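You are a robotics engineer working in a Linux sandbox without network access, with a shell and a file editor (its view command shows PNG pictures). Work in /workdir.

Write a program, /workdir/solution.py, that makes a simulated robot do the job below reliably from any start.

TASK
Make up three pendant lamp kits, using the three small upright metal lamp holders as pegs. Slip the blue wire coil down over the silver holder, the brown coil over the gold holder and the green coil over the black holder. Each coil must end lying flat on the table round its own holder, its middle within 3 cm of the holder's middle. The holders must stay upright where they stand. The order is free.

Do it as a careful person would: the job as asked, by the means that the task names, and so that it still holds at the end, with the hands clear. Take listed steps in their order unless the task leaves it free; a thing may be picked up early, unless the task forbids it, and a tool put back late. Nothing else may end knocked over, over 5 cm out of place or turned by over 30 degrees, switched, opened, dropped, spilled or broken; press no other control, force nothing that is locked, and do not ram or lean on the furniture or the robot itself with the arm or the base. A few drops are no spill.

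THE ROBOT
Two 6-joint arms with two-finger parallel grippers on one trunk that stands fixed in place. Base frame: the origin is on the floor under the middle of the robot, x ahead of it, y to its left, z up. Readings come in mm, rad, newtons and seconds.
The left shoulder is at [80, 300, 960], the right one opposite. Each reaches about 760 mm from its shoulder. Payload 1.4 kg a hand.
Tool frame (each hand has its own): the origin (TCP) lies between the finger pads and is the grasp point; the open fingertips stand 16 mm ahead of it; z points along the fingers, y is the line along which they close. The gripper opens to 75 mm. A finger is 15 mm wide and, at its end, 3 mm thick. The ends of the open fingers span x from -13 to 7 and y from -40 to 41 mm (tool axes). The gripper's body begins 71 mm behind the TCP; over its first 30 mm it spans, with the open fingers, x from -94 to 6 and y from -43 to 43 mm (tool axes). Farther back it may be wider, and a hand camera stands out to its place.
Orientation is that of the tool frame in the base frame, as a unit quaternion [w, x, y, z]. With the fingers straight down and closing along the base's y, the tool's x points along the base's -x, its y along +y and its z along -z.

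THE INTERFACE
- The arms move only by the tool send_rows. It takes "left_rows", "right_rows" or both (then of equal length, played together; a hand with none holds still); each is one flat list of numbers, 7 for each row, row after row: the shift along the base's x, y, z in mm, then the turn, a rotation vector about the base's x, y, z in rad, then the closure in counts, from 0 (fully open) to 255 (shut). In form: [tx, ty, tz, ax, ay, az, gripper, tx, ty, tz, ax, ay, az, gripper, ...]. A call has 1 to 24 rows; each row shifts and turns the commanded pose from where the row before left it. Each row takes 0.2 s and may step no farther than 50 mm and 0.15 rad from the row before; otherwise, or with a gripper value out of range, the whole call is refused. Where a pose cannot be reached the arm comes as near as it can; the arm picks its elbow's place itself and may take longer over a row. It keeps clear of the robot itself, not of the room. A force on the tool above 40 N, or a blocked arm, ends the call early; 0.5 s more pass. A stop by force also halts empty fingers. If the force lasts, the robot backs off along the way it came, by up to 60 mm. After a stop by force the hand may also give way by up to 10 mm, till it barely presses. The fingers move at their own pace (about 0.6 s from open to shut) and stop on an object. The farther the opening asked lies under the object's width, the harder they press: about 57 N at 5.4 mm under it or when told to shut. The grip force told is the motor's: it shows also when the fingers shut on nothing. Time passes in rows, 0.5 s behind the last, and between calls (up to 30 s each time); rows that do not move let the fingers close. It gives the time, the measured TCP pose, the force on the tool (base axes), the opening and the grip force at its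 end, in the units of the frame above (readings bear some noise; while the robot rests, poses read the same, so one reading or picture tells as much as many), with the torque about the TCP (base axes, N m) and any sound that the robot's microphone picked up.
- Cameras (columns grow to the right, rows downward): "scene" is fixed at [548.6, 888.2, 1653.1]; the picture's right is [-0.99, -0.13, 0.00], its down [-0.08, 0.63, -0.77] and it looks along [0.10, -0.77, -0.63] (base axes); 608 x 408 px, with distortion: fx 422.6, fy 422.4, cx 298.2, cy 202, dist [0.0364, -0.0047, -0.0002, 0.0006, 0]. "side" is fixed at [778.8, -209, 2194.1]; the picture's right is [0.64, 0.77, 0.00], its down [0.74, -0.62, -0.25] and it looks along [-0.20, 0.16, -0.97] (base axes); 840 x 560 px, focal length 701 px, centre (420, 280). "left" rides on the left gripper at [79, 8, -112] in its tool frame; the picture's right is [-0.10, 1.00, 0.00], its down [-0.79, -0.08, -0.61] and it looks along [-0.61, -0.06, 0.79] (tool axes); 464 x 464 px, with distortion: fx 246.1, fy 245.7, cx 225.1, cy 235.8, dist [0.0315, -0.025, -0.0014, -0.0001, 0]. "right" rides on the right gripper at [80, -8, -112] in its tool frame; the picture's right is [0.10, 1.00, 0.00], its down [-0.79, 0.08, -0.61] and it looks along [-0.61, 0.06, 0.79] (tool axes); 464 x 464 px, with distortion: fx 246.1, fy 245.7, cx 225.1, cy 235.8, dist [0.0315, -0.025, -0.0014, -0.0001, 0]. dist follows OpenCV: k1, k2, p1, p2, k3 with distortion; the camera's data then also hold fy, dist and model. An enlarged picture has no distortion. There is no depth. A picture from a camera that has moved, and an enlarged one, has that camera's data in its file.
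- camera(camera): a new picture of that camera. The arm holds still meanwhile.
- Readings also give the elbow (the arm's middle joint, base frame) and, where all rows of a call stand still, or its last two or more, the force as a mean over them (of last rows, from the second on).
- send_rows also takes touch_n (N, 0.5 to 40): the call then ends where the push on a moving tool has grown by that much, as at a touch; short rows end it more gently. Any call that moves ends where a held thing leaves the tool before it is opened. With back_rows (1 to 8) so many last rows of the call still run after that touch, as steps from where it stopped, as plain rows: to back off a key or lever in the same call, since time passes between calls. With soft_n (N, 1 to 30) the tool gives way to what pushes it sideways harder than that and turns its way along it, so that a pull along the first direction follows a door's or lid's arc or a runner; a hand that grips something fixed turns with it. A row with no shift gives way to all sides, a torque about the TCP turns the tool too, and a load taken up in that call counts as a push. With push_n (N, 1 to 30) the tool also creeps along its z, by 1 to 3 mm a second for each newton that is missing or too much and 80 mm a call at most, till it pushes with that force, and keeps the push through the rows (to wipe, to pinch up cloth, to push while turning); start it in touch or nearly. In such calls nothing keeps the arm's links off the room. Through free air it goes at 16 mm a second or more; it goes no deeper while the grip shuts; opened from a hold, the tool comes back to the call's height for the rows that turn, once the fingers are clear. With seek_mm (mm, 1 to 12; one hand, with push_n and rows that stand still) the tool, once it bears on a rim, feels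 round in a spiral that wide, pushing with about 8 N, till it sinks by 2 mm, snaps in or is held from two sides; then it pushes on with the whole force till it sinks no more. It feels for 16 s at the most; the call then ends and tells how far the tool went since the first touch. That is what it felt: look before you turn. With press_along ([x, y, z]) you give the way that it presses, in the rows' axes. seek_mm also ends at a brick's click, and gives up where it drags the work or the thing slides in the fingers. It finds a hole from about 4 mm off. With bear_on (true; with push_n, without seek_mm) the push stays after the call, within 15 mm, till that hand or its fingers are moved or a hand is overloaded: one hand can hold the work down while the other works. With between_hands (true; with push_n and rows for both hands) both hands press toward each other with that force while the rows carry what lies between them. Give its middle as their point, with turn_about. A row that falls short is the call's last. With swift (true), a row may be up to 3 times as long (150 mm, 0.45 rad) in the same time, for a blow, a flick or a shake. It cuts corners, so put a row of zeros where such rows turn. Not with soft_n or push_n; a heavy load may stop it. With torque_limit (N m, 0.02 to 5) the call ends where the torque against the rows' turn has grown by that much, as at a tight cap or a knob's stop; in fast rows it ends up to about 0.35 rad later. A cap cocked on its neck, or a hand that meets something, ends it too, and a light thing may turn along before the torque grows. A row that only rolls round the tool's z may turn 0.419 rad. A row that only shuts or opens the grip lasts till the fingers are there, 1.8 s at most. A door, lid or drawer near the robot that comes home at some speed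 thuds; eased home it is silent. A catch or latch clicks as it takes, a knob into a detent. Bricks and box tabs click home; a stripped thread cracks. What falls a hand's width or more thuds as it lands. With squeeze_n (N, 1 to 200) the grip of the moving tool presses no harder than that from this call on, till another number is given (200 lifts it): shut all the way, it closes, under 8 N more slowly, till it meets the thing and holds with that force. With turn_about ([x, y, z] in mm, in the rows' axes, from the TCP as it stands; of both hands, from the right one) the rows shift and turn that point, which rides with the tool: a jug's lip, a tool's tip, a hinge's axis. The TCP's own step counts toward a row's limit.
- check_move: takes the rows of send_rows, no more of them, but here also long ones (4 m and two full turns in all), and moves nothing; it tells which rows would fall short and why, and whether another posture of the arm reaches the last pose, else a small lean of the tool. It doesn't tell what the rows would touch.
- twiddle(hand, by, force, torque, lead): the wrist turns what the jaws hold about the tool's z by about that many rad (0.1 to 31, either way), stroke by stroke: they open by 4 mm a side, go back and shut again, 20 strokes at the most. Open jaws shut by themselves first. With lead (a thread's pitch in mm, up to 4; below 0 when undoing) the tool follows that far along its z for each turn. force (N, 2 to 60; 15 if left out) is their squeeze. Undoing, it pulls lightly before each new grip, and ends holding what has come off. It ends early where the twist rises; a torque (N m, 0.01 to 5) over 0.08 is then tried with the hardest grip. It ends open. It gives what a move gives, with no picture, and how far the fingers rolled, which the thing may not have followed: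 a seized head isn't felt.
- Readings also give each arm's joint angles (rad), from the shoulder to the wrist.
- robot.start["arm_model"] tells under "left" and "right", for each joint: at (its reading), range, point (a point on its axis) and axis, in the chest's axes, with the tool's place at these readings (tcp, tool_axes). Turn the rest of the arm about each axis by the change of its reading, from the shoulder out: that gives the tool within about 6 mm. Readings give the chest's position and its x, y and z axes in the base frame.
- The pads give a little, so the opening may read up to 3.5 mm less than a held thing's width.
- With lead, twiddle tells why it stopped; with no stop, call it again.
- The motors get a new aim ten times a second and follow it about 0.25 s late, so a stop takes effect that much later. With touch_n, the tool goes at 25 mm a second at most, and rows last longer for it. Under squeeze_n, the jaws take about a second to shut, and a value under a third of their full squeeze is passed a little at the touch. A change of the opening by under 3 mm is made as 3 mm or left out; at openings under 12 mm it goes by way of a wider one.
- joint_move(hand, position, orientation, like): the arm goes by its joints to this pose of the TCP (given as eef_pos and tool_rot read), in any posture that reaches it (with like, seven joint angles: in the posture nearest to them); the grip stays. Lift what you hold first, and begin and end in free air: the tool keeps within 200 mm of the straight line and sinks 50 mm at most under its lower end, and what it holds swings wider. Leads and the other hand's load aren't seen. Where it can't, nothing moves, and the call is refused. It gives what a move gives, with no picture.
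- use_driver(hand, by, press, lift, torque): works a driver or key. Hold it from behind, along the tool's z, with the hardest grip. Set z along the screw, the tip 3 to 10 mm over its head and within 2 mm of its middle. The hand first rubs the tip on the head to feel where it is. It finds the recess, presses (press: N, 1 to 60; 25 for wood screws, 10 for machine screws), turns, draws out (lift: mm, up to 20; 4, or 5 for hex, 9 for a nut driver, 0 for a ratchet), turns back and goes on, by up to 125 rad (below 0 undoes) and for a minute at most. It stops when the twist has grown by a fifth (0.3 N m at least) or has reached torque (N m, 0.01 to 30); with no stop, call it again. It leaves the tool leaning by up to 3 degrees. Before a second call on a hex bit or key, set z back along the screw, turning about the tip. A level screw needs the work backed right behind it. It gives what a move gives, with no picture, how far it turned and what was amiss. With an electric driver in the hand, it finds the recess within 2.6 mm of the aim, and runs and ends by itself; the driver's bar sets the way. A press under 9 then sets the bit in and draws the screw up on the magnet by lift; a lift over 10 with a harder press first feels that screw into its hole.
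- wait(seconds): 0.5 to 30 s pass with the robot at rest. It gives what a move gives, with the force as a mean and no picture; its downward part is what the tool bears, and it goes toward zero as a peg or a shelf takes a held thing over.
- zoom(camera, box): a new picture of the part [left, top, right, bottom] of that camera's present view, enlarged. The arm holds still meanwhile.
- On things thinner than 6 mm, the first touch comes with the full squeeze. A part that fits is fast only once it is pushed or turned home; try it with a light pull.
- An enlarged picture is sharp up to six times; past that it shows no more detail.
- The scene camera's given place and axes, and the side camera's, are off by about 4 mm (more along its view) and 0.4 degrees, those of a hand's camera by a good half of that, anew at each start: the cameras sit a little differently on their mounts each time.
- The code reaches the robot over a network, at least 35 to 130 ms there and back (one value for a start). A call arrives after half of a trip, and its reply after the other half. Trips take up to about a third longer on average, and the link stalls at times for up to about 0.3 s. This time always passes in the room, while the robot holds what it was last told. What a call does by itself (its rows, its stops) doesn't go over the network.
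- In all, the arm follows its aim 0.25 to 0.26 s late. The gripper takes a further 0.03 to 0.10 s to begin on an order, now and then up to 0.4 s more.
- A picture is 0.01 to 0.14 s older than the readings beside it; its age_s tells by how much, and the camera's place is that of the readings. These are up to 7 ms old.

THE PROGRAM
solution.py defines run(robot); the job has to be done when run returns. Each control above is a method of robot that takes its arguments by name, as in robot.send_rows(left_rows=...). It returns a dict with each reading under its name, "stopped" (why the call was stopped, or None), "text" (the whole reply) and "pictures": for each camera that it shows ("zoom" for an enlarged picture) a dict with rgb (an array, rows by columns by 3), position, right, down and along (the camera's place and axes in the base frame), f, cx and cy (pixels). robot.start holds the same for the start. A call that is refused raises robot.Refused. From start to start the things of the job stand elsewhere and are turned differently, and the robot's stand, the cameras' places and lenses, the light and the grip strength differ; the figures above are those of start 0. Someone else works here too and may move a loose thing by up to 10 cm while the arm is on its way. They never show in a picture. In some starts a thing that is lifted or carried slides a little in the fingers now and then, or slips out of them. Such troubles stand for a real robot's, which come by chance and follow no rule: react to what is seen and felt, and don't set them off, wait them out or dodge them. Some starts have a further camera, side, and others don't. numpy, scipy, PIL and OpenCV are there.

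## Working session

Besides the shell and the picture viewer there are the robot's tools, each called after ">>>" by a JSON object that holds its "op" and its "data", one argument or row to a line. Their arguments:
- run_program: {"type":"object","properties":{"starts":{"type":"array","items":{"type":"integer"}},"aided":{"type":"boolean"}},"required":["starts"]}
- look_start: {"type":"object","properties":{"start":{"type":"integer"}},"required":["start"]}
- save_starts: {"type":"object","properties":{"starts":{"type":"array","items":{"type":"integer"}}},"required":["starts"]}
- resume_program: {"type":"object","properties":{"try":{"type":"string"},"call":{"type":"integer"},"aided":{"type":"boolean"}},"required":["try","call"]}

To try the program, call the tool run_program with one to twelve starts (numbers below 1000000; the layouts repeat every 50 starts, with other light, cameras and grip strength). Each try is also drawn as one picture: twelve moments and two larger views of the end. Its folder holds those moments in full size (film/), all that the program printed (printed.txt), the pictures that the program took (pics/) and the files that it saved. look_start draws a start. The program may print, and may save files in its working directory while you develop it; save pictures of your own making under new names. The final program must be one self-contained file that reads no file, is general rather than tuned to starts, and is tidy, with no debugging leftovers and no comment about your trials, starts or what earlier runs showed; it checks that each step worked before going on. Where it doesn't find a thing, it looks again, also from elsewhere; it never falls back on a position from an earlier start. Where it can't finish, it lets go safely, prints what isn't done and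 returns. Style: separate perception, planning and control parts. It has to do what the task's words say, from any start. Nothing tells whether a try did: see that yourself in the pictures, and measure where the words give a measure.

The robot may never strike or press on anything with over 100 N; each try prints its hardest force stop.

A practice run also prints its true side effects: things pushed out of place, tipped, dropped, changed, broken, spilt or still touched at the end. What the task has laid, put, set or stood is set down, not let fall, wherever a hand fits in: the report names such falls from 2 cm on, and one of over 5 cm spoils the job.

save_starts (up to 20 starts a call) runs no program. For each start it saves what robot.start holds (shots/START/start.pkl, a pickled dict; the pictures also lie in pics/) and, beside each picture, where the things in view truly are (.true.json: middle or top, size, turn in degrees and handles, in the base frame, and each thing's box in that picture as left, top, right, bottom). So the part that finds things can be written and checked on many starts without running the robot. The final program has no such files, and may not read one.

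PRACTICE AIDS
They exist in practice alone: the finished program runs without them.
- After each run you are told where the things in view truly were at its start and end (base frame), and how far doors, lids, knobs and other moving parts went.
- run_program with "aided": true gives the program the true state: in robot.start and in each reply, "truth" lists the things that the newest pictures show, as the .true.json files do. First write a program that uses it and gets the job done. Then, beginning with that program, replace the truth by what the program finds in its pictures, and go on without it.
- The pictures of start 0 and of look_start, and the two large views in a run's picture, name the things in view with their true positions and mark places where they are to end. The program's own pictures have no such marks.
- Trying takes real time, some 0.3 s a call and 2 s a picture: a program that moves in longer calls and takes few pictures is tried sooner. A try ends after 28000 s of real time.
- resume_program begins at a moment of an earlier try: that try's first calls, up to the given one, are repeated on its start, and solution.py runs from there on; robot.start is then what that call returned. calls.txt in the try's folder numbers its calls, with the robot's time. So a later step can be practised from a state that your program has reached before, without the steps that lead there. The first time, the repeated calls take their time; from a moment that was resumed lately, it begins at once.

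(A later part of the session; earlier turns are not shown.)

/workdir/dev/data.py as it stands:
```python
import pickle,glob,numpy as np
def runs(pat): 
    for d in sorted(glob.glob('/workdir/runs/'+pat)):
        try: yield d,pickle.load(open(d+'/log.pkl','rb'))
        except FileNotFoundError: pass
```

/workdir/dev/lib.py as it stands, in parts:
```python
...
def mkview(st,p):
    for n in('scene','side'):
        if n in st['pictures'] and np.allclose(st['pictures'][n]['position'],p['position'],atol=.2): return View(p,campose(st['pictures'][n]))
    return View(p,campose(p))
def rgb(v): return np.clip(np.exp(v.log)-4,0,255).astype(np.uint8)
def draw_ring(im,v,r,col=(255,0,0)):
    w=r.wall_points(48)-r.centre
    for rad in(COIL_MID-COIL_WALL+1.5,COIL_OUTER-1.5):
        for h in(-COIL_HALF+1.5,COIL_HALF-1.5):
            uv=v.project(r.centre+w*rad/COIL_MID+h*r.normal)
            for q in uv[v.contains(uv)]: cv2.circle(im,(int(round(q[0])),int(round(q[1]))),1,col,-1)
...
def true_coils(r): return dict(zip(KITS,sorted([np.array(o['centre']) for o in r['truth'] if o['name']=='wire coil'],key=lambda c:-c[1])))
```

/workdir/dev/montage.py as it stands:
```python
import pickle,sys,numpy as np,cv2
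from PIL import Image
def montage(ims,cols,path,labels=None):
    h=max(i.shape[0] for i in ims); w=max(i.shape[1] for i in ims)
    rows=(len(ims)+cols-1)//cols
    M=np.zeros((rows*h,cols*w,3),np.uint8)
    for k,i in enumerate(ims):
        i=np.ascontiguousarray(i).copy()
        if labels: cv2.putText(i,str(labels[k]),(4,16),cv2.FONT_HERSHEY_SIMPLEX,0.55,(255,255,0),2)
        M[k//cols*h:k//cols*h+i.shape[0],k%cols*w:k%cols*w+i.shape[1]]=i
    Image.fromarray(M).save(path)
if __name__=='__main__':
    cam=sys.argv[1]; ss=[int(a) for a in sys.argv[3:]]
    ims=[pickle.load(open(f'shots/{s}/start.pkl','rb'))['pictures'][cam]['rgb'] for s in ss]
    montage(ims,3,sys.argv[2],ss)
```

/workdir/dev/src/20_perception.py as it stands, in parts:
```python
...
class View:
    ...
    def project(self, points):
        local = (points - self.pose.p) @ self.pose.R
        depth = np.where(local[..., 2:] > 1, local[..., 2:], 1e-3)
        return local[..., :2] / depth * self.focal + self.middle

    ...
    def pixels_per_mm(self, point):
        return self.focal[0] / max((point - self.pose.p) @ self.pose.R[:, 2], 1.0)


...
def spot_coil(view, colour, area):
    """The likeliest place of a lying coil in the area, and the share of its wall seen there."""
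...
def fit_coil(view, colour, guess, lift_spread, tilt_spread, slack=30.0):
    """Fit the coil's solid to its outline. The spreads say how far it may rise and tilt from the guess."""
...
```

```bash
cd /workdir; ls; ls dev dev/src runs; cat dev/src/10_common.py
```

```text
dev
pics
runs
shots
solution.py
start0
dev:
base.py
cam.py
col.py
data.py
geo.py
kin.py
kin2.py
lib.py
m1.png
m2.png
m3.png
montage.py
ov.py
p1.py
p2.py
p3.py
reach.py
show.py
src
t1.py
truth.py
v.png
v2.png
z1.png

dev/src:
10_common.py
20_perception.py

runs:
002_start1
003_start1
004_start1
005_start50
005_start52
005_start53
005_start54
005_start55
005_start56
005_start57
005_start58
005_start59
005_start60
005_start63
005_start68
"""Slip three wire coils over three lamp holders.

A coil is gripped by its wall, carried with its far side raised, hooked over
its holder and set on its near edge. Easing the fingers apart then lowers it
flat. Lengths are in mm and angles in rad, in the base frame unless noted.

Parts: geometry, perception, planning, control, the job.
"""
from dataclasses import dataclass, replace

import cv2
import numpy as np
from scipy import ndimage
from scipy.optimize import least_squares
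from scipy.spatial.transform import Rotation

# =============================================================================
# Geometry
# =============================================================================

KITS = {"blue": "silver", "brown": "gold", "green": "black"}

TABLE_Z = 880.0
WORK_AREA = np.array([[300.0, -620.0], [920.0, 520.0]])

COIL_MID = 65.0          # radius of the middle of the wall
COIL_WALL = 13.0         # half the width of the wall
COIL_HALF = 14.5         # half the height
COIL_CORNER = 5.0        # rounding of the wall's section
COIL_OUTER = COIL_MID + COIL_WALL

HOLDER_RADIUS = 22.0
HOLDER_HEIGHT = 62.0

UP = np.array([0.0, 0.0, 1.0])
DEG = np.pi / 180


def unit(v):
    return v / np.linalg.norm(v, axis=-1, keepdims=True)


def dot(a, b):
    return np.sum(a * b, axis=-1)


def level(azimuth):
    """Horizontal unit vector(s) at the given azimuth."""
    return np.stack([np.cos(azimuth), np.sin(azimuth), np.zeros_like(azimuth)], -1)


def turn(rotvec):
    return Rotation.from_rotvec(rotvec).as_matrix()


def rotvec(matrix):
    return Rotation.from_matrix(matrix).as_rotvec()


def angle_between(a, b):
    return np.arctan2(np.linalg.norm(np.cross(a, b)), a @ b)


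def nearest_rotation(matrix):
    u, _, vt = np.linalg.svd(np.asarray(matrix, float))
    return u @ vt


@dataclass(frozen=True)
class Pose:
    """A rigid frame: origin p and axes R (as columns). Both may be batches."""
    p: np.ndarray
    R: np.ndarray

    def __matmul__(self, other):
        return Pose(self.point(other.p), self.R @ other.R)

    def __getitem__(self, index):
        return Pose(self.p[index], self.R[index])

    def point(self, local):
        return self.p + (self.R @ np.asarray(local, float)[..., None])[..., 0]

    def points(self, local):
        """The (n, 3) local points, placed by each pose of the batch."""
        return self.p[..., None, :] + local @ np.swapaxes(self.R, -1, -2)

    def inverse(self):
        back = np.swapaxes(self.R, -1, -2)
        return Pose(-(back @ self.p[..., None])[..., 0], back)

    def shifted(self, offset):
        return Pose(self.p + offset, self.R)


@dataclass(frozen=True)
class Ring:
    """Where a coil is: its middle and its axis."""
    centre: np.ndarray
    normal: np.ndarray

    @staticmethod
    def lying(xy):
        return Ring(np.array([xy[0], xy[1], TABLE_Z + COIL_HALF]), UP)

    @property
    def tilt(self):
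        return angle_between(self.normal, UP)

    def moved(self, pose):
        return Ring(pose.point(self.centre), pose.R @ self.normal)

    def distance(self, points):
        """Signed distance of points from the coil's surface."""
        offset = points - self.centre
        height = offset @ self.normal
        radius = np.sqrt(np.maximum(dot(offset, offset) - height ** 2, 0))
        return box_distance(np.abs(radius - COIL_MID) - COIL_WALL + COIL_CORNER,
                            np.abs(height) - COIL_HALF + COIL_CORNER) - COIL_CORNER

    def wall_points(self, count):
        """Points round the middle of the wall."""
        across = unit(np.cross(self.normal, np.eye(3)[np.argmin(np.abs(self.normal))]))
        axes = np.array([across, np.cross(self.normal, across), self.normal])
        return self.centre + COIL_MID * level(np.arange(count) * 2 * np.pi / count) @ axes


def box_distance(a, b):
    """Signed distance from a rectangle, given the excess over its two half sizes."""
    return np.hypot(np.maximum(a, 0), np.maximum(b, 0)) + np.minimum(np.maximum(a, b), 0)


def holder_distance(foot, points):
    """Signed distance of points from the holder that stands at foot."""
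    offset = points - foot
    return box_distance(np.hypot(offset[..., 0], offset[..., 1]) - HOLDER_RADIUS,
                        offset[..., 2] - HOLDER_HEIGHT)
```

```bash
cd /workdir; cat dev/src/20_perception.py; cat dev/lib.py
```

```text
# =============================================================================
# Perception
# =============================================================================

# Colours are pairs (log red/green, log green/blue); paints are relative to the wood.
WOOD = np.array([0.13, 0.19])


class View:
    """A distortion-free picture with its camera's pose (x right, y down, z along)."""

    def __init__(self, picture, pose):
        self.pose = pose
        self.focal = np.array([picture["f"], picture.get("fy", picture["f"])], float)
        self.middle = np.array([picture["cx"], picture["cy"]], float)
        rgb = np.ascontiguousarray(picture["rgb"])
        if np.any(picture.get("dist", 0)):
            lens = np.diag([*self.focal, 1.0])
            lens[:2, 2] = self.middle
            rgb = cv2.undistort(rgb, lens, np.asarray(picture["dist"], float))
        self.size = np.array(rgb.shape[1::-1])
        self.log = np.log(cv2.GaussianBlur(rgb.astype(np.float32), (0, 0), 0.8) + 4)
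        self.light = self.log.mean(axis=2)
        colour = self.log[..., :2] - self.log[..., 1:]
        wood = self._wood_pixels(colour)
        self.tint = colour - np.median(colour[wood], axis=0)
        self.wood_light = float(np.median(self.light[wood]))

    def _wood_pixels(self, colour):
        wood = (np.abs(colour - WOOD) < [0.08, 0.09]).all(axis=2) & (self.light > 3.8)
        return wood if wood.any() else np.ones_like(wood)

    def project(self, points):
        local = (points - self.pose.p) @ self.pose.R
        depth = np.where(local[..., 2:] > 1, local[..., 2:], 1e-3)
        return local[..., :2] / depth * self.focal + self.middle

    def rays(self, pixels):
        flat = (pixels - self.middle) / self.focal
        return unit(np.column_stack([flat, np.ones(len(flat))])) @ self.pose.R.T

    def contains(self, pixels, border=0):
        return ((pixels >= border) & (pixels <= self.size - 1 - border)).all(axis=-1)

    def pixels_per_mm(self, point):
        return self.focal[0] / max((point - self.pose.p) @ self.pose.R[:, 2], 1.0)


def sample(image, pixels):
    """The image's values at the pixels; zero outside of it."""
    flat = np.clip(pixels, -10, 1e4).astype(np.float32).reshape(-1, 2)
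    padded = np.resize(flat, (-(-len(flat) // 1024), 1024, 2))
    values = cv2.remap(image.astype(np.float32), padded, None, cv2.INTER_LINEAR)
    return values.reshape(-1, *image.shape[2:])[:len(flat)].reshape(pixels.shape[:-1] + image.shape[2:])


def table_grid(area, step, z):
    x, y = np.meshgrid(*(np.arange(lo, hi + step / 2, step) for lo, hi in area.T), indexing="ij")
    return np.stack([x, y, np.full_like(x, z)], -1)


def around(point, reach):
    return np.array([point[:2] - reach, point[:2] + reach])


# ---- coils ------------------------------------------------------------------

def paint_mask(view, colour):
    """The pixels that have the colour of this coil."""
    red, yellow = view.tint[..., 0], view.tint[..., 1]
    if colour == "blue":
        mask = (0.5 * red + 0.86 * yellow < -0.36) & (yellow < 0.7 * red)
    elif colour == "green":
        mask = (0.9 * red - 0.42 * yellow < -0.2) & (yellow > -0.12)
    else:
        mask = (red - 0.5 * np.maximum(yellow, 0) > 0.085) & (red < 0.5) & (yellow > -0.12) & (yellow < 0.22)
    return cv2.morphologyEx(mask.astype(np.uint8), cv2.MORPH_OPEN, np.ones((2, 2), np.uint8), anchor=(0, 0)) \
        if False else ndimage.binary_opening(mask, np.ones((2, 2)))


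def spot_coil(view, colour, area):
    """The likeliest place of a lying coil in the area, and the share of its wall seen there."""
    step = 4.0
    margin = COIL_OUTER + 30
    grid = table_grid(area + [[-margin], [margin]], step, TABLE_Z + 1.4 * COIL_HALF)
    painted = sample(paint_mask(view, colour), view.project(grid))
    span = np.arange(-int(margin / step), int(margin / step) + 1) * step
    radius = np.hypot(*np.meshgrid(span, span))
    wall = np.abs(radius - COIL_MID) < COIL_WALL - 2
    clear = (radius < 25) | ((radius > COIL_OUTER + 16) & (radius < margin))
    kernel = wall / wall.sum() - 0.7 * clear / clear.sum()
    inner = (slice(len(span) // 2, -(len(span) // 2)),) * 2
    score = cv2.filter2D(painted, -1, kernel.astype(np.float32))[inner]
    best = np.unravel_index(np.argmax(score), score.shape)
    return Ring.lying(grid[inner][best]), float(score[best])


def outline_rays(view, colour, guess, slack):
    """Sight rays through the edge of the coil's paint, where neither hand nor tie borders it."""
    scale = view.pixels_per_mm(guess.centre)
    groove = int(np.clip(3 * scale, 1, 7)) | 1
    mask = cv2.morphologyEx(paint_mask(view, colour).astype(np.uint8), cv2.MORPH_CLOSE,
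                            cv2.getStructuringElement(cv2.MORPH_ELLIPSE, (groove, groove)))
    soft = cv2.GaussianBlur(mask.astype(np.float32), (0, 0), 1.5)
    rows, columns = np.nonzero(mask > cv2.erode(mask, cv2.getStructuringElement(cv2.MORPH_CROSS, (3, 3))))
    slope_down, slope_right = np.gradient(soft)
    outward = -unit(np.column_stack([slope_right[rows, columns], slope_down[rows, columns]]) + 1e-9)
    pixels = np.column_stack([columns, rows]) + 0.5 * outward
    beyond = pixels + 3 * outward
    keep = (view.contains(beyond, 3) & (sample(soft, beyond) < 0.15) & (sample(soft, pixels - 2 * outward) > 0.7)
            & (sample(view.light, beyond) > view.wood_light - 1.3))
    rays = view.rays(pixels[keep])
    rays = rays[ray_misses(guess, view.pose.p, rays) < slack]
    return rays[::len(rays) // 300 + 1]


def ray_misses(ring, origin, rays):
    """By how much each ray misses the coil; negative where it passes through."""
    depths = ((ring.centre - origin) @ rays.T)[:, None] + np.linspace(-84, 84, 57)
    return ring.distance(origin + rays[:, None] * np.maximum(depths, 0)[..., None]).min(axis=1)


@dataclass(frozen=True)
class CoilFit:
    ring: Ring
    support: float      # share of the coil's circumference at which its outline was found


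def fit_coil(view, colour, guess, lift_spread, tilt_spread, slack=30.0):
    """Fit the coil's solid to its outline. The spreads say how far it may rise and tilt from the guess."""
    rays = outline_rays(view, colour, guess, slack)
    if len(rays) < 25:
        return CoilFit(guess, 0.0)
    axes = unit(guess.wall_points(4)[:2] - guess.centre)

    def ring_at(x):
        return Ring(guess.centre + x[:3], unit(guess.normal + x[3:] @ axes / COIL_MID))

    def residuals(x, softness):
        misses = ray_misses(ring_at(x), view.pose.p, rays)
        robust = misses / np.sqrt(1 + (misses / np.where(misses < 0, softness, 2 * softness)) ** 2)
        prior = [x[2] / lift_spread, *(x[3:] / COIL_MID / tilt_spread)]
        return np.concatenate([robust * np.sqrt(40 / len(rays)), prior])

    x = np.zeros(5)
    for softness in (10.0, 3.0, 1.2):
        x = least_squares(residuals, x, args=(softness,), jac=forward_jacobian(residuals, 0.2), max_nfev=20, xtol=1e-3).x
    ring = ring_at(x)
    return CoilFit(ring, outline_support(ring, view.pose.p, rays))


def forward_jacobian(function, step):
    def jacobian(x, *args):
        here = function(x, *args)
        return np.column_stack([(function(x + step * e, *args) - here) / step for e in np.eye(len(x))])
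    return jacobian


def outline_support(ring, origin, rays, sectors=24):
    grazing = rays[np.abs(ray_misses(ring, origin, rays)) < 1.8]
    walls = ring.wall_points(sectors) - origin
    apart = np.linalg.norm(np.cross(grazing[:, None], walls), axis=2)
    return float(np.mean(np.bincount(apart.argmin(axis=1), minlength=sectors) >= 2))


# ---- holders ----------------------------------------------------------------

# Circles that show as edges on a holder: radius, height, and how much of each faces the camera.
HOLDER_CIRCLES = ((21.0, 62.0, 180 * DEG), (16.5, 62.0, 180 * DEG), (24.5, 43.0, 105 * DEG), (22.0, 1.0, 85 * DEG))


def edge_field(view, blur):
    """Edge directions as doubled-angle vectors, whose length levels off with contrast."""
    log = cv2.GaussianBlur(view.log, (0, 0), blur)
    dx, dy = (cv2.Sobel(log, -1, *order) * (blur + 0.8) / 8 for order in ((1, 0), (0, 1)))
    xx, yy, xy = ((a * b).mean(axis=2) for a, b in ((dx, dx), (dy, dy), (dx, dy)))
    return np.dstack([xx - yy, 2 * xy]) / (xx + yy + 0.03 ** 2)[..., None]


def holder_edges(toward):
    """Points on a holder's edges, from its foot, and their tangents, seen from the azimuth toward."""
    points, tangents = [], []
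    for radius, height, half in HOLDER_CIRCLES:
        count = round(half / (9 * DEG))
        azimuths = toward + half * (2 * np.arange(count) + 1 - count) / count
        points.append(radius * level(azimuths) + height * UP)
        tangents.append(level(azimuths + np.pi / 2))
    for side in (-1, 1):
        heights = np.linspace(4, 34, 7)[:, None]
        points.append(HOLDER_RADIUS * level(toward + side * np.pi / 2) + heights * UP)
        tangents.append(np.tile(UP, (len(heights), 1)))
    return np.concatenate(points), np.concatenate(tangents)


def holder_scores(view, field, feet):
    """How well a holder standing at each of the feet, which lie close together, explains the edges."""
    middle = feet.reshape(-1, 3).mean(axis=0)
    toward = view.pose.p - middle
    points, tangents = holder_edges(np.arctan2(toward[1], toward[0]))
    along = unit(view.project(middle + points + tangents) - view.project(middle + points) + 1e-9)
    wanted = np.column_stack([along[:, 1] ** 2 - along[:, 0] ** 2, -2 * along[:, 0] * along[:, 1]])
    return dot(sample(field, view.project(feet[..., None, :] + points)), wanted).mean(axis=-1)


def holder_finish(view, foot):
    """Whether the holder at foot is gold, black or silver."""
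    azimuths = np.linspace(0, 2 * np.pi, 24, endpoint=False)
    body = view.project(foot + np.concatenate([14 * level(azimuths) + z * UP for z in (35, 48, 60)]))
    body = body[view.contains(body)]
    ground = view.project(foot + np.concatenate([r * level(azimuths) for r in (45, 70, 100)]))
    ground = ground[view.contains(ground)]
    if not len(body) or not len(ground):
        return None
    if np.median(sample(view.tint, body)[:, 1]) > 0.14:
        return "gold"
    shade = np.median(sample(view.light, body)) - np.percentile(sample(view.light, ground), 65)
    return "black" if shade < -1.05 else "silver"


@dataclass(frozen=True)
class HolderFit:
    foot: np.ndarray
    finish: str
    score: float


def find_holders(view, area, floor=TABLE_Z, least=0.25):
    """The holders that stand in the area, the clearest first."""
    step, block = 3.0, 40
    grid = table_grid(area, step, floor)
    scale = view.pixels_per_mm(grid.mean(axis=(0, 1)))
    field = edge_field(view, max(0.5, 0.9 * scale))
    score = np.zeros(grid.shape[:2])
    for i in range(0, grid.shape[0], block):
        for j in range(0, grid.shape[1], block):
            feet = grid[i:i + block, j:j + block]
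            if view.contains(view.project(feet + 40 * UP)).any():
                score[i:i + block, j:j + block] = holder_scores(view, field, feet)
    peaks = (score == ndimage.maximum_filter(score, 15)) & (score > 0.6 * least)
    field = edge_field(view, max(0.4, 0.5 * scale))
    fits = []
    for foot in grid[peaks][np.argsort(-score[peaks])[:12]]:
        feet = table_grid(around(foot, 4.0), 0.5, floor).reshape(-1, 3)
        fine = holder_scores(view, field, feet)
        if fine.max() > least:
            foot = feet[np.argmax(fine)]
            fits.append(HolderFit(foot, holder_finish(view, foot), float(fine.max())))
    return sorted(fits, key=lambda fit: -fit.score)
import glob as _g
for _f in sorted(_g.glob('/workdir/dev/src/*.py')): exec(compile(open(_f).read(),_f,'exec'))
import pickle,time
from data import runs
from montage import montage
np.set_printoptions(precision=2,suppress=True,linewidth=200)
def campose(p): return Pose(np.array(p['position'],float),nearest_rotation(np.array([p['right'],p['down'],p['along']]).T))
def quat(q): return Rotation.from_quat([q[1],q[2],q[3],q[0]]).as_matrix()
def mkview(st,p):
    for n in('scene','side'):
        if n in st['pictures'] and np.allclose(st['pictures'][n]['position'],p['position'],atol=.2): return View(p,campose(st['pictures'][n]))
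    return View(p,campose(p))
def rgb(v): return np.clip(np.exp(v.log)-4,0,255).astype(np.uint8)
def draw_ring(im,v,r,col=(255,0,0)):
    w=r.wall_points(48)-r.centre
    for rad in(COIL_MID-COIL_WALL+1.5,COIL_OUTER-1.5):
        for h in(-COIL_HALF+1.5,COIL_HALF-1.5):
            uv=v.project(r.centre+w*rad/COIL_MID+h*r.normal)
            for q in uv[v.contains(uv)]: cv2.circle(im,(int(round(q[0])),int(round(q[1]))),1,col,-1)
def draw_holder(im,v,foot,col=(255,0,0)):
    t=v.pose.p-foot; uv=v.project(foot+holder_edges(np.arctan2(t[1],t[0]))[0])
    for q in uv[v.contains(uv)]: cv2.circle(im,(int(round(q[0])),int(round(q[1]))),1,col,-1)
def true_coils(r): return dict(zip(KITS,sorted([np.array(o['centre']) for o in r['truth'] if o['name']=='wire coil'],key=lambda c:-c[1])))
```

```bash
cd /workdir; cat dev/base.py dev/kin2.py dev/p3.py dev/data.py dev/show.py dev/montage.py
```

```text
import numpy as np, cv2, pickle, time
from scipy.spatial.transform import Rotation as Rot
np.set_printoptions(precision=2,suppress=True,linewidth=160)
def quat(q): return Rot.from_quat([q[1],q[2],q[3],q[0]]).as_matrix()
def rv(v): return Rot.from_rotvec(v).as_matrix()
DOWN=np.diag([-1.,1,-1])
def orient(yaw,theta,alpha=0):
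    # yaw about z of whole tool, theta forward tilt, alpha tilt about the heading
    return rv([0,0,np.radians(yaw)])@rv([np.radians(alpha),0,0])@rv([0,-np.radians(theta),0])@DOWN
LOG=[]
class H:
    def __init__(s,robot,name):
        s.r=robot; s.n=name; s.last=robot.start
        s.p,s.R=s.pose(); s.g=0
    def pose(s): return np.array(s.last[s.n+'_eef_pos']),quat(s.last[s.n+'_tool_rot'])
    def rows(s,p,R,g,step=30,ast=0.12):
        d=np.array(p)-s.p; w=Rot.from_matrix(R@s.R.T).as_rotvec()
        n=int(max(1,np.ceil(np.linalg.norm(d)/step),np.ceil(np.linalg.norm(w)/ast)))
        return [list(d/n)+list(w/n)+[g]]*n
    def go(s,p=None,R=None,g=None,step=30,hold=0,tag='',ast=0.12,**kw):
        p=s.p if p is None else np.array(p,float); R=s.R if R is None else R; g=s.g if g is None else g
        rows=s.rows(p,R,g,step,ast)+[[0]*6+[g]]*hold
        for i in range(0,len(rows),24):
            s.last=s.r.send_rows(**{s.n+'_rows':[float(v) for r in rows[i:i+24] for v in r]},**kw)
            if s.last['stopped']: break
        s.p,s.R,s.g=p,R,g
        s.show(tag)
        return s.last
    def show(s,tag=''):
        P,Q=s.pose(); L=s.last
        print(tag,s.n,'t',L['time'],'cmd',s.p,'err',P-s.p,'rot',np.degrees(Rot.from_matrix(Q@s.R.T).as_rotvec()),'F',L[s.n+'_wrist_force'],'gap',L[s.n+'_finger_gap'],'gf',L[s.n+'_grasp_force'],'q',L[s.n+'_joint angles'],'stop',L['stopped'],list(L.get('pictures',{})))
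        LOG.append((tag,L))
class Cam:
    def __init__(s,p):
        s.p=np.array(p['position'],float); R=np.array([p['right'],p['down'],p['along']],float)
        u,_,vt=np.linalg.svd(R); s.R=u@vt
        s.K=np.array([[p['f'],0,p['cx']],[0,p.get('fy',p['f']),p['cy']],[0,0,1]],float)
        s.d=np.array(p.get('dist',np.zeros(5)),float); s.rgb=p.get('rgb')
    def proj(s,X):
        X=np.asarray(X,float).reshape(-1,3)
        return cv2.projectPoints((X-s.p)@s.R.T,np.zeros(3),np.zeros(3),s.K,s.d)[0].reshape(-1,2)
def zoom(robot,cam,X,half,tag=''):
    c=Cam(robot.start['pictures'][cam]); uv=c.proj(X)[0]; h=half*c.K[0,0]/np.linalg.norm(np.array(X)-c.p)
    H_,W_=c.rgb.shape[:2]
    box=[int(max(0,uv[0]-h)),int(max(0,uv[1]-h)),int(min(W_,uv[0]+h)),int(min(H_,uv[1]+h))]
    r=robot.zoom(camera=cam,box=box); LOG.append((tag,r)); print('zoom',tag,cam,box,r['pictures']['zoom']['rgb'].shape,list(r))
    return r
def snap(robot,cam,tag=''):
    r=robot.camera(camera=cam); LOG.append((tag,r)); return r
def save(): pickle.dump(LOG,open('log.pkl','wb'))
from base import *
UP=np.array([0,0,1.])
def unit(v): return v/np.linalg.norm(v,axis=-1,keepdims=True)
def dot(a,b): return np.sum(a*b,axis=-1)
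class Chain:
    def __init__(s,start,name):
        m=start['arm_model'][name]; real=[0,1,3,4,5,6]
        pts=np.array(m['point'])[real]+start['chest position']
        tcp=np.array(m['tcp'])+start['chest position']; R=np.array(m['tool_axes']).T
        s.root=np.array([pts[0,0],pts[0,1],pts[1,2]])
        s.offset=np.linalg.norm(pts[1]-s.root); s.upper=np.linalg.norm(pts[2]-pts[1]); s.fore=np.linalg.norm(pts[3]-pts[2])
        w=(pts[4]-tcp)@R; s.wrist=np.array([((pts[5]-tcp)@R)[0],0,w[2]]); s.link=w[2]-((pts[3]-tcp)@R)[2]
        a,_=s.inverse(tcp,R); ax=s.frames(a)[1]; sg=np.sign(dot(ax,np.array(m['axis'])[real]))
        s.limits=np.sort(a[:,None]+sg[:,None]*(np.array(m['range'])[real]-np.array(m['at'])[real][:,None]),axis=1)
    def inverse(s,p,R):
        z=R[...,2]; W=p+R@s.wrist-s.root
        yaw=np.arctan2(W[...,1],W[...,0]); f=np.stack([np.cos(yaw),np.sin(yaw),0*yaw],-1); n=np.cross(UP,f)
        pitch=np.arctan2(-z[...,2],dot(z,f)); swing=np.arcsin(np.clip(dot(z,n),-1,1))
        r=dot(W,f)-s.offset-s.link*np.cos(pitch); h=W[...,2]+s.link*np.sin(pitch); D=np.hypot(r,h)
        bend=np.arccos(np.clip((D*D-s.upper**2-s.fore**2)/(2*s.upper*s.fore),-1,1))
        sh=np.arctan2(-h,r)-np.arctan2(s.fore*np.sin(bend),s.upper+s.fore*np.cos(bend))
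        under=-f*np.sin(pitch)[...,None]-UP*np.cos(pitch)[...,None]
        roll=np.arctan2(dot(np.cross(under,R[...,0]),z),dot(under,R[...,0]))
        return np.stack([yaw,sh,bend,pitch-sh-bend,swing,roll],-1),s.upper+s.fore-D
    def frames(s,a):
        f=np.array([np.cos(a[0]),np.sin(a[0]),0]); n=np.cross(UP,f)
        way=lambda t:f*np.cos(t)-UP*np.sin(t)
        t=np.cumsum(a[1:4]); P=[s.root,s.root+s.offset*f]
        for l,ti in zip((s.upper,s.fore,s.link),t): P.append(P[-1]+l*way(ti))
        under=way(t[2]+np.pi/2); z=way(t[2])*np.cos(a[4])+n*np.sin(a[4]); x=rv(z*a[5])@under
        R=np.stack([x,np.cross(z,x),z],1)
        return np.array(P+[P[-1]]),np.array([UP,n,n,n,-under,z]),P[-1]-R@s.wrist,R
if __name__=='__main__':
    L=pickle.load(open('../runs/004_start1/log.pkl','rb'))
    K=Chain(L[0][1],'left'); print(vars(K)); print(np.degrees(Chain(L[0][1],'right').limits.T))
    y=np.radians(30); g=np.array([508,239,880.])+65*np.array([-np.sin(y),np.cos(y),0])
    cm=[('above',g+[0,0,90],orient(30,35),None),('low',g+[0,0,30],orient(30,35),None),('lift',g+[0,0,60],orient(30,35),[489,246,910]),('lift',g+[0,0,100],orient(30,35),[492,246,949]),('move',np.array([560,400,990.]),orient(30,35),[578,348,965]),('tilt',np.array([580,420,960.]),orient(50,35,-35),[604,388,949])]
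    it=iter([(t,r) for t,r in L if 'left_eef_pos' in r])
    for tag,p,R,c in cm:
        r=next(r for t,r in it if t==tag)
        a,_=K.inverse(np.array(r['left_eef_pos']),quat(r['left_tool_rot'])); b,_=K.inverse(p,R); P,A,pp,RR=K.frames(a)
        print(tag,'fk',pp-r['left_eef_pos'],abs(RR-quat(r['left_tool_rot'])).max().round(5),'a',np.degrees(a),'sag',np.degrees(a-b), None if c is None else dot(A,np.cross(c-P,-UP))/1000)
def tool_pose(c,beta,s,th,al,up):
    Rr=rv([0,0,beta])@rv([0,-al,0])
    y=np.array([s,0,0.]); z=np.array([0,-s*np.sin(th),-np.cos(th)]); G=np.stack([np.cross(y,z),y,z],1)
    foot=np.array([c[0],c[1],880+up])-79*np.array([np.cos(beta),np.sin(beta),0])
    return foot+Rr@[14,0,19],Rr@G
def tiles(robot,cam,nx,ny):
    c=Cam(robot.start['pictures'][cam]); H_,W_=c.rgb.shape[:2]
    for y in np.linspace(-330,260,ny):
        X=np.array([[x,y+dy,z] for x in(380,860) for dy in(-170,170) for z in(880,942)]); uv=c.proj(X)
        lo=np.maximum(uv.min(0),0); hi=np.minimum(uv.max(0),[W_,H_])
        if (hi-lo).min()<10: continue
        r=robot.zoom(camera=cam,box=[int(v) for v in(*lo,*hi)]); LOG.append(('tile_'+cam,r))
def run(robot):
    A={'left':H(robot,'left'),'right':H(robot,'right')}
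    LOG.append(('start',robot.start))
    rng=np.random.default_rng(int(robot.start['pictures']['scene']['f']*10))
    for a in A.values(): a.go([a.p[0],a.p[1],1000],tag='up'); a.home=(a.p,a.R)
    for cam in('scene','side'):
        if cam in robot.start['pictures']:
            r=snap(robot,cam,'wide'); tiles(robot,cam,1,3)
    co=sorted([o['centre'] for o in robot.start['truth'] if o['name']=='wire coil'],key=lambda c:-c[1])
    for n,cs in(('left',[co[0]]+([co[1]] if co[1][1]>-20 else [])),('right',[co[2]]+([co[1]] if co[1][1]<=-20 else []))):
        a=A[n]; K=Chain(robot.start,n)
        for c in cs:
            az=np.arctan2(c[1]-K.root[1],c[0]-K.root[0]); s=int(rng.choice([-1,1]))
            for k in range(3):
                for _ in range(300):
                    th=np.radians(rng.uniform(0,35)); al=np.radians([0,0,rng.uniform(15,40)][k]) if _<200 else 0.3; be=az+s*np.radians(rng.uniform(0,60))
                    if k==1 and _==0: s=-s; continue
                    p,R=tool_pose(c,be,s,th,al,80); q,slack=K.inverse(p,R)
                    if slack>8 and (q>K.limits[:,0]+.05).all() and (q<K.limits[:,1]-.05).all(): break
                else: continue
                if k==1: a.go((a.p+p)/2-[60*np.cos(az),60*np.sin(az),-5],orient(np.degrees(az),25),step=45,ast=.14,tag='mid')
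                a.go(p,R,g=50,step=45,ast=.14,tag='hover'); a.last['cmd']=(n,p,R)
                r=snap(robot,n,'hover'); r['state']=a.last; r['coil']=c
            a.go(a.p*[0,0,1]+[c[0]-100,c[1],10],orient(np.degrees(az),25),step=45,ast=.14,tag='mid')
        a.go(*a.home,step=45,ast=.14,tag='home')
    save()
import pickle,glob,numpy as np
def runs(pat): 
    for d in sorted(glob.glob('/workdir/runs/'+pat)):
        try: yield d,pickle.load(open(d+'/log.pkl','rb'))
        except FileNotFoundError: pass
import sys,pickle,numpy as np,cv2
from montage import montage
# usage: show.py rundir out size cols gamma  idx...
d,out,size,cols,gam=sys.argv[1],sys.argv[2],int(sys.argv[3]),int(sys.argv[4]),float(sys.argv[5])
L=pickle.load(open(d+'/log.pkl','rb'))
P=[(i,t,k,p['rgb']) for i,(t,r) in enumerate(L) if t!='start' for k,p in r.get('pictures',{}).items()]
sel=[int(a) for a in sys.argv[6:]] or range(len(P))
ims=[];lab=[]
for j in sel:
    i,t,k,im=P[j]; s=size/max(im.shape[:2])
    im=cv2.resize(im,None,fx=s,fy=s,interpolation=cv2.INTER_AREA if s<1 else cv2.INTER_CUBIC)
    ims.append(((im/255.)**gam*255).astype(np.uint8)); lab.append(f'{j} {t} {k}')
montage(ims,cols,out,lab); print(len(P))
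import pickle,sys,numpy as np,cv2
from PIL import Image
def montage(ims,cols,path,labels=None):
    h=max(i.shape[0] for i in ims); w=max(i.shape[1] for i in ims)
    rows=(len(ims)+cols-1)//cols
    M=np.zeros((rows*h,cols*w,3),np.uint8)
    for k,i in enumerate(ims):
        i=np.ascontiguousarray(i).copy()
        if labels: cv2.putText(i,str(labels[k]),(4,16),cv2.FONT_HERSHEY_SIMPLEX,0.55,(255,255,0),2)
        M[k//cols*h:k//cols*h+i.shape[0],k%cols*w:k%cols*w+i.shape[1]]=i
    Image.fromarray(M).save(path)
if __name__=='__main__':
    cam=sys.argv[1]; ss=[int(a) for a in sys.argv[3:]]
    ims=[pickle.load(open(f'shots/{s}/start.pkl','rb'))['pictures'][cam]['rgb'] for s in ss]
    montage(ims,3,sys.argv[2],ss)
```

View /workdir/start0/pics/000_scene.png

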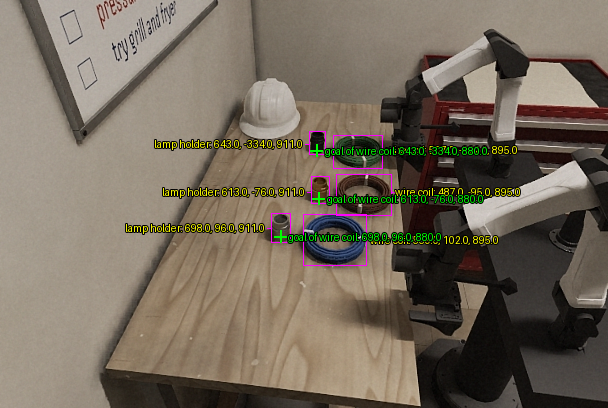

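```bash
cd /workdir/dev; cat t1.py; python3 - <<'E'
from lib import *
for d,L in runs('005_start5[02]'):
    print(d,[(t,list(r.get('pictures',{}))) for t,r in L])
    print(L[0][1]['truth'])
E
```

```text
from lib import *
for d,L in runs('005*'):
    st=L[0][1]; tc=true_coils(st); th=[np.array(o['centre']) for k,r in L for o in r.get('truth',[]) if o['name']=='lamp holder']
    for cam in('scene','side'):
      out=[]
      for k,r in L:
        if k=='tile_'+cam:
            v=mkview(st,r['pictures']['zoom']); t=time.time()
            for f in find_holders(v,WORK_AREA,least=0.2):
                e=min([np.linalg.norm(f.foot[:2]-h[:2]) for h in th] or [999])
                out.append(f'{f.finish and f.finish[:2]}{f.score:.2f}'+(f'/{e:.0f}' if e<40 else f'@{f.foot[0]:.0f},{f.foot[1]:.0f}'))
            out.append('|')
      print(d[-2:],cam[:2],*out,f'{time.time()-t:.1f}s')
/workdir/runs/005_start50 [('start', ['scene', 'right', 'left', 'side']), ('up', []), ('up', []), ('wide', ['scene']), ('tile_scene', ['zoom']), ('tile_scene', ['zoom']), ('tile_scene', ['zoom']), ('wide', ['side']), ('tile_side', ['zoom']), ('tile_side', ['zoom']), ('tile_side', ['zoom']), ('hover', []), ('hover', ['left']), ('mid', []), ('hover', []), ('hover', ['left']), ('hover', []), ('hover', ['left']), ('mid', []), ('home', []), ('hover', []), ('hover', ['right']), ('mid', []), ('hover', []), ('hover', ['right']), ('hover', []), ('hover', ['right']), ('mid', []), ('hover', []), ('hover', ['right']), ('mid', []), ('hover', []), ('hover', ['right']), ('hover', []), ('hover', ['right']), ('mid', []), ('home', [])]
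[{'name': 'wire coil', 'centre': [559.0, 102.0, 895.0], 'size': [158.0, 158.0, 31.0], 'yaw': 177.0, 'tilt': 0, 'foot_top_z': [880.0, 911.0]}, {'name': 'store table', 'top': [680.0, -100.0, 880.0], 'size': [1160.0, 560.0], 'yaw': -90.0}, {'name': 'wire coil', 'centre': [487.0, -95.0, 895.0], 'size': [158.0, 158.0, 31.0], 'yaw': -98.0, 'tilt': 0, 'foot_top_z': [880.0, 911.0]}, {'name': 'wire coil', 'centre': [507.0, -322.0, 895.0], 'size': [158.0, 158.0, 31.0], 'yaw': 107.0, 'tilt': 0, 'foot_top_z': [880.0, 911.0]}, {'name': 'lamp holder', 'centre': [643.0, -334.0, 911.0], 'size': [44.0, 44.0, 62.0], 'yaw': -180.0, 'tilt': 0, 'foot_top_z': [880.0, 942.0]}, {'name': 'lamp holder', 'centre': [613.0, -76.0, 911.0], 'size': [44.0, 44.0, 62.0], 'yaw': -180.0, 'tilt': 0, 'foot_top_z': [880.0, 942.0]}, {'name': 'lamp holder', 'centre': [698.0, 96.0, 911.0], 'size': [44.0, 44.0, 62.0], 'yaw': -180.0, 'tilt': 0, 'foot_top_z': [880.0, 942.0]}]
/workdir/runs/005_start52 [('start', ['scene', 'right', 'left', 'side']), ('up', []), ('up', []), ('wide', ['scene']), ('tile_scene', ['zoom']), ('tile_scene', ['zoom']), ('tile_scene', ['zoom']), ('wide', ['side']), ('tile_side', ['zoom']), ('tile_side', ['zoom']), ('tile_side', ['zoom']), ('hover', []), ('hover', ['left']), ('mid', []), ('hover', []), ('hover', ['left']), ('hover', []), ('hover', ['left']), ('mid', []), ('home', []), ('hover', []), ('hover', ['right']), ('mid', []), ('hover', []), ('hover', ['right']), ('hover', []), ('hover', ['right']), ('mid', []), ('hover', []), ('hover', ['right']), ('mid', []), ('hover', []), ('hover', ['right']), ('hover', []), ('hover', ['right']), ('mid', []), ('home', [])]
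[{'name': 'wire coil', 'centre': [464.0, 222.0, 895.0], 'size': [158.0, 158.0, 31.0], 'yaw': -93.0, 'tilt': 0, 'foot_top_z': [880.0, 911.0]}, {'name': 'store table', 'top': [630.0, -50.0, 880.0], 'size': [1160.0, 560.0], 'yaw': -90.0}, {'name': 'wire coil', 'centre': [488.0, -32.0, 895.0], 'size': [158.0, 158.0, 31.0], 'yaw': -167.0, 'tilt': 0, 'foot_top_z': [880.0, 911.0]}, {'name': 'wire coil', 'centre': [477.0, -256.0, 895.0], 'size': [158.0, 158.0, 31.0], 'yaw': 73.0, 'tilt': 0, 'foot_top_z': [880.0, 911.0]}, {'name': 'lamp holder', 'centre': [626.0, -379.0, 911.0], 'size': [44.0, 44.0, 62.0], 'yaw': -180.0, 'tilt': 0, 'foot_top_z': [880.0, 942.0]}, {'name': 'lamp holder', 'centre': [722.0, 321.0, 911.0], 'size': [44.0, 44.0, 62.0], 'yaw': -180.0, 'tilt': 0, 'foot_top_z': [880.0, 942.0]}]
```

```bash
cd /workdir/dev; python3 - <<'E'
import re
s=open('src/20_perception.py').read()
a=s.index("    return cv2.morphologyEx(mask.astype(np.uint8), cv2.MORPH_OPEN"); b=s.index("def spot_coil")
s=s[:a]+"    return ndimage.binary_opening(mask, np.ones((2, 2)))\n\n\n"+s[b:]
open('src/20_perception.py','w').write(s)
E
cat > t2.py <<'E'
from lib import *
ims=[]
for d,L in runs('005*'):
    st=L[0][1]; tc=true_coils(st)
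    for cam in('scene','side'):
      out=[]
      for col in KITS:
        best=None;t=time.time()
        for k,r in L:
          if k=='tile_'+cam:
            v=mkview(st,r['pictures']['zoom'])
            g,s=spot_coil(v,col,WORK_AREA)
            if best is None or s>best[0]: best=(s,g,v)
        s,g,v=best
        f=fit_coil(v,col,g,0.3,0.01)
        f2=fit_coil(v,col,g,30,0.3)
        out.append(f'{col[:2]} s{s:.2f} sup{f.support:.2f} e{np.round(f.ring.centre-tc[col]).astype(int)[:2]} free dz{f2.ring.centre[2]-894.5:.0f} t{f2.ring.tilt/DEG:.0f}|')
        if d[-2:] in('50','53') :
            im=rgb(v); draw_ring(im,v,f.ring); uv=v.project(f.ring.centre).astype(int); h=int(110*v.pixels_per_mm(f.ring.centre))
            im=np.pad(im,((h,h),(h,h),(0,0)))[uv[1]:uv[1]+2*h,uv[0]:uv[0]+2*h]; ims.append(cv2.resize(im,(330,330),interpolation=cv2.INTER_CUBIC))
      print(d[-2:],cam[:2],*out,f'{time.time()-t:.1f}s')
montage(ims,6,'v.png')
E
python3 t2.py
```

```text
50 sc bl s0.96 sup1.00 e[3 4] free dz-0 t1| br s0.95 sup1.00 e[3 6] free dz4 t1| gr s0.95 sup1.00 e[3 6] free dz0 t1| 0.3s
50 si bl s0.79 sup0.92 e[1 2] free dz0 t0| br s0.70 sup0.92 e[1 7] free dz25 t2| gr s0.71 sup0.79 e[2 6] free dz2 t1| 0.3s
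52 sc bl s0.96 sup0.83 e[  4 -12] free dz8 t1| br s0.71 sup0.79 e[  4 -13] free dz1 t2| gr s0.87 sup0.71 e[  3 -12] free dz8 t2| 0.4s
52 si bl s0.80 sup0.79 e[0 1] free dz-4 t1| br s0.68 sup0.83 e[1 5] free dz1 t0| gr s0.72 sup0.75 e[1 6] free dz4 t1| 0.4s
53 sc bl s0.95 sup0.96 e[-3 21] free dz-1 t1| br s0.65 sup0.62 e[-2 25] free dz11 t2| gr s0.95 sup0.96 e[-3 30] free dz-3 t0| 0.3s
53 si bl s0.95 sup0.92 e[1 4] free dz-1 t1| br s0.78 sup0.92 e[2 7] free dz8 t1| gr s0.77 sup0.96 e[3 7] free dz1 t0| 0.4s
54 sc bl s0.94 sup0.96 e[6 7] free dz1 t1| br s0.93 sup0.88 e[5 4] free dz2 t1| gr s0.95 sup0.92 e[5 4] free dz10 t2| 0.4s
54 si bl s0.95 sup1.00 e[ 6 -2] free dz-3 t1| br s0.86 sup1.00 e[ 7 -1] free dz4 t1| gr s0.81 sup0.96 e[ 7 -3] free dz6 t0| 0.4s
55 sc bl s0.95 sup0.88 e[-3 -9] free dz-1 t1| br s0.08 sup0.12 e[117  43] free dz12 t4| gr s0.86 sup0.92 e[ 0 -5] free dz-3 t1| 0.3s
55 si bl s0.81 sup0.79 e[2 7] free dz1 t1| br s0.73 sup0.88 e[ 3 10] free dz31 t3| gr s0.73 sup0.92 e[ 3 11] free dz-1 t0| 0.3s
56 sc bl s0.87 sup0.88 e[-3 -1] free dz-5 t2| br s0.94 sup0.92 e[-3 -1] free dz8 t1| gr s0.96 sup0.96 e[-2 -1] free dz7 t1| 0.3s
56 si bl s0.77 sup0.83 e[ -7 -10] free dz0 t1| br s0.67 sup0.88 e[ -8 -11] free dz6 t0| gr s0.71 sup1.00 e[-10 -16] free dz6 t0| 0.3s
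57 sc bl s0.95 sup1.00 e[4 4] free dz1 t1| br s0.92 sup1.00 e[5 6] free dz0 t1| gr s0.95 sup1.00 e[6 9] free dz0 t0| 0.3s
57 si bl s0.43 sup0.67 e[-5 12] free dz17 t1| br s0.54 sup0.62 e[-4 14] free dz7 t1| gr s0.83 sup0.96 e[-3 16] free dz2 t0| 0.3s
58 sc bl s0.96 sup1.00 e[-1 -3] free dz6 t2| br s0.93 sup1.00 e[-2 -3] free dz18 t1| gr s0.94 sup1.00 e[-4 -6] free dz11 t1| 0.3s
58 si bl s0.69 sup0.79 e[-5 -3] free dz-4 t0| br s0.31 sup0.62 e[-5 -2] free dz1 t0| gr s0.79 sup0.88 e[-4  0] free dz-1 t0| 0.4s
59 sc bl s0.96 sup1.00 e[  5 -15] free dz-4 t0| br s0.94 sup0.92 e[  5 -13] free dz-5 t1| gr s0.95 sup1.00 e[  6 -11] free dz3 t2| 0.4s
59 si bl s0.78 sup0.83 e[ 1 -8] free dz0 t1| br s0.68 sup0.92 e[ 2 -7] free dz4 t0| gr s0.73 sup0.75 e[  3 -12] free dz4 t0| 0.4s
60 sc bl s0.95 sup0.96 e[-3  4] free dz4 t1| br s0.18 sup0.21 e[-5  3] free dz8 t3| gr s0.74 sup0.79 e[-4  3] free dz-6 t3| 0.3s
60 si bl s0.77 sup0.75 e[2 1] free dz2 t1| br s0.84 sup0.92 e[0 0] free dz5 t1| gr s0.62 sup0.71 e[ 0 -2] free dz12 t0| 0.3s
63 sc bl s0.95 sup1.00 e[5 2] free dz9 t1| br s0.81 sup0.88 e[6 4] free dz15 t0| gr s0.95 sup1.00 e[5 4] free dz5 t1| 0.4s
63 si bl s0.82 sup1.00 e[  0 -16] free dz6 t1| br s0.35 sup0.46 e[ -4 -22] free dz19 t1| gr s0.40 sup0.42 e[ -4 -37] free dz24 t1| 0.5s
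68 sc bl s0.94 sup0.92 e[-5 23] free dz13 t1| br s0.26 sup0.29 e[-5 20] free dz-13 t2| gr s0.95 sup0.62 e[-4 14] free dz9 t2| 0.3s
68 si bl s0.91 sup0.88 e[ 4 -5] free dz3 t1| br s0.82 sup0.75 e[ 5 -8] free dz108 t7| gr s0.69 sup0.88 e[  6 -15] free dz6 t0| 0.3s
```

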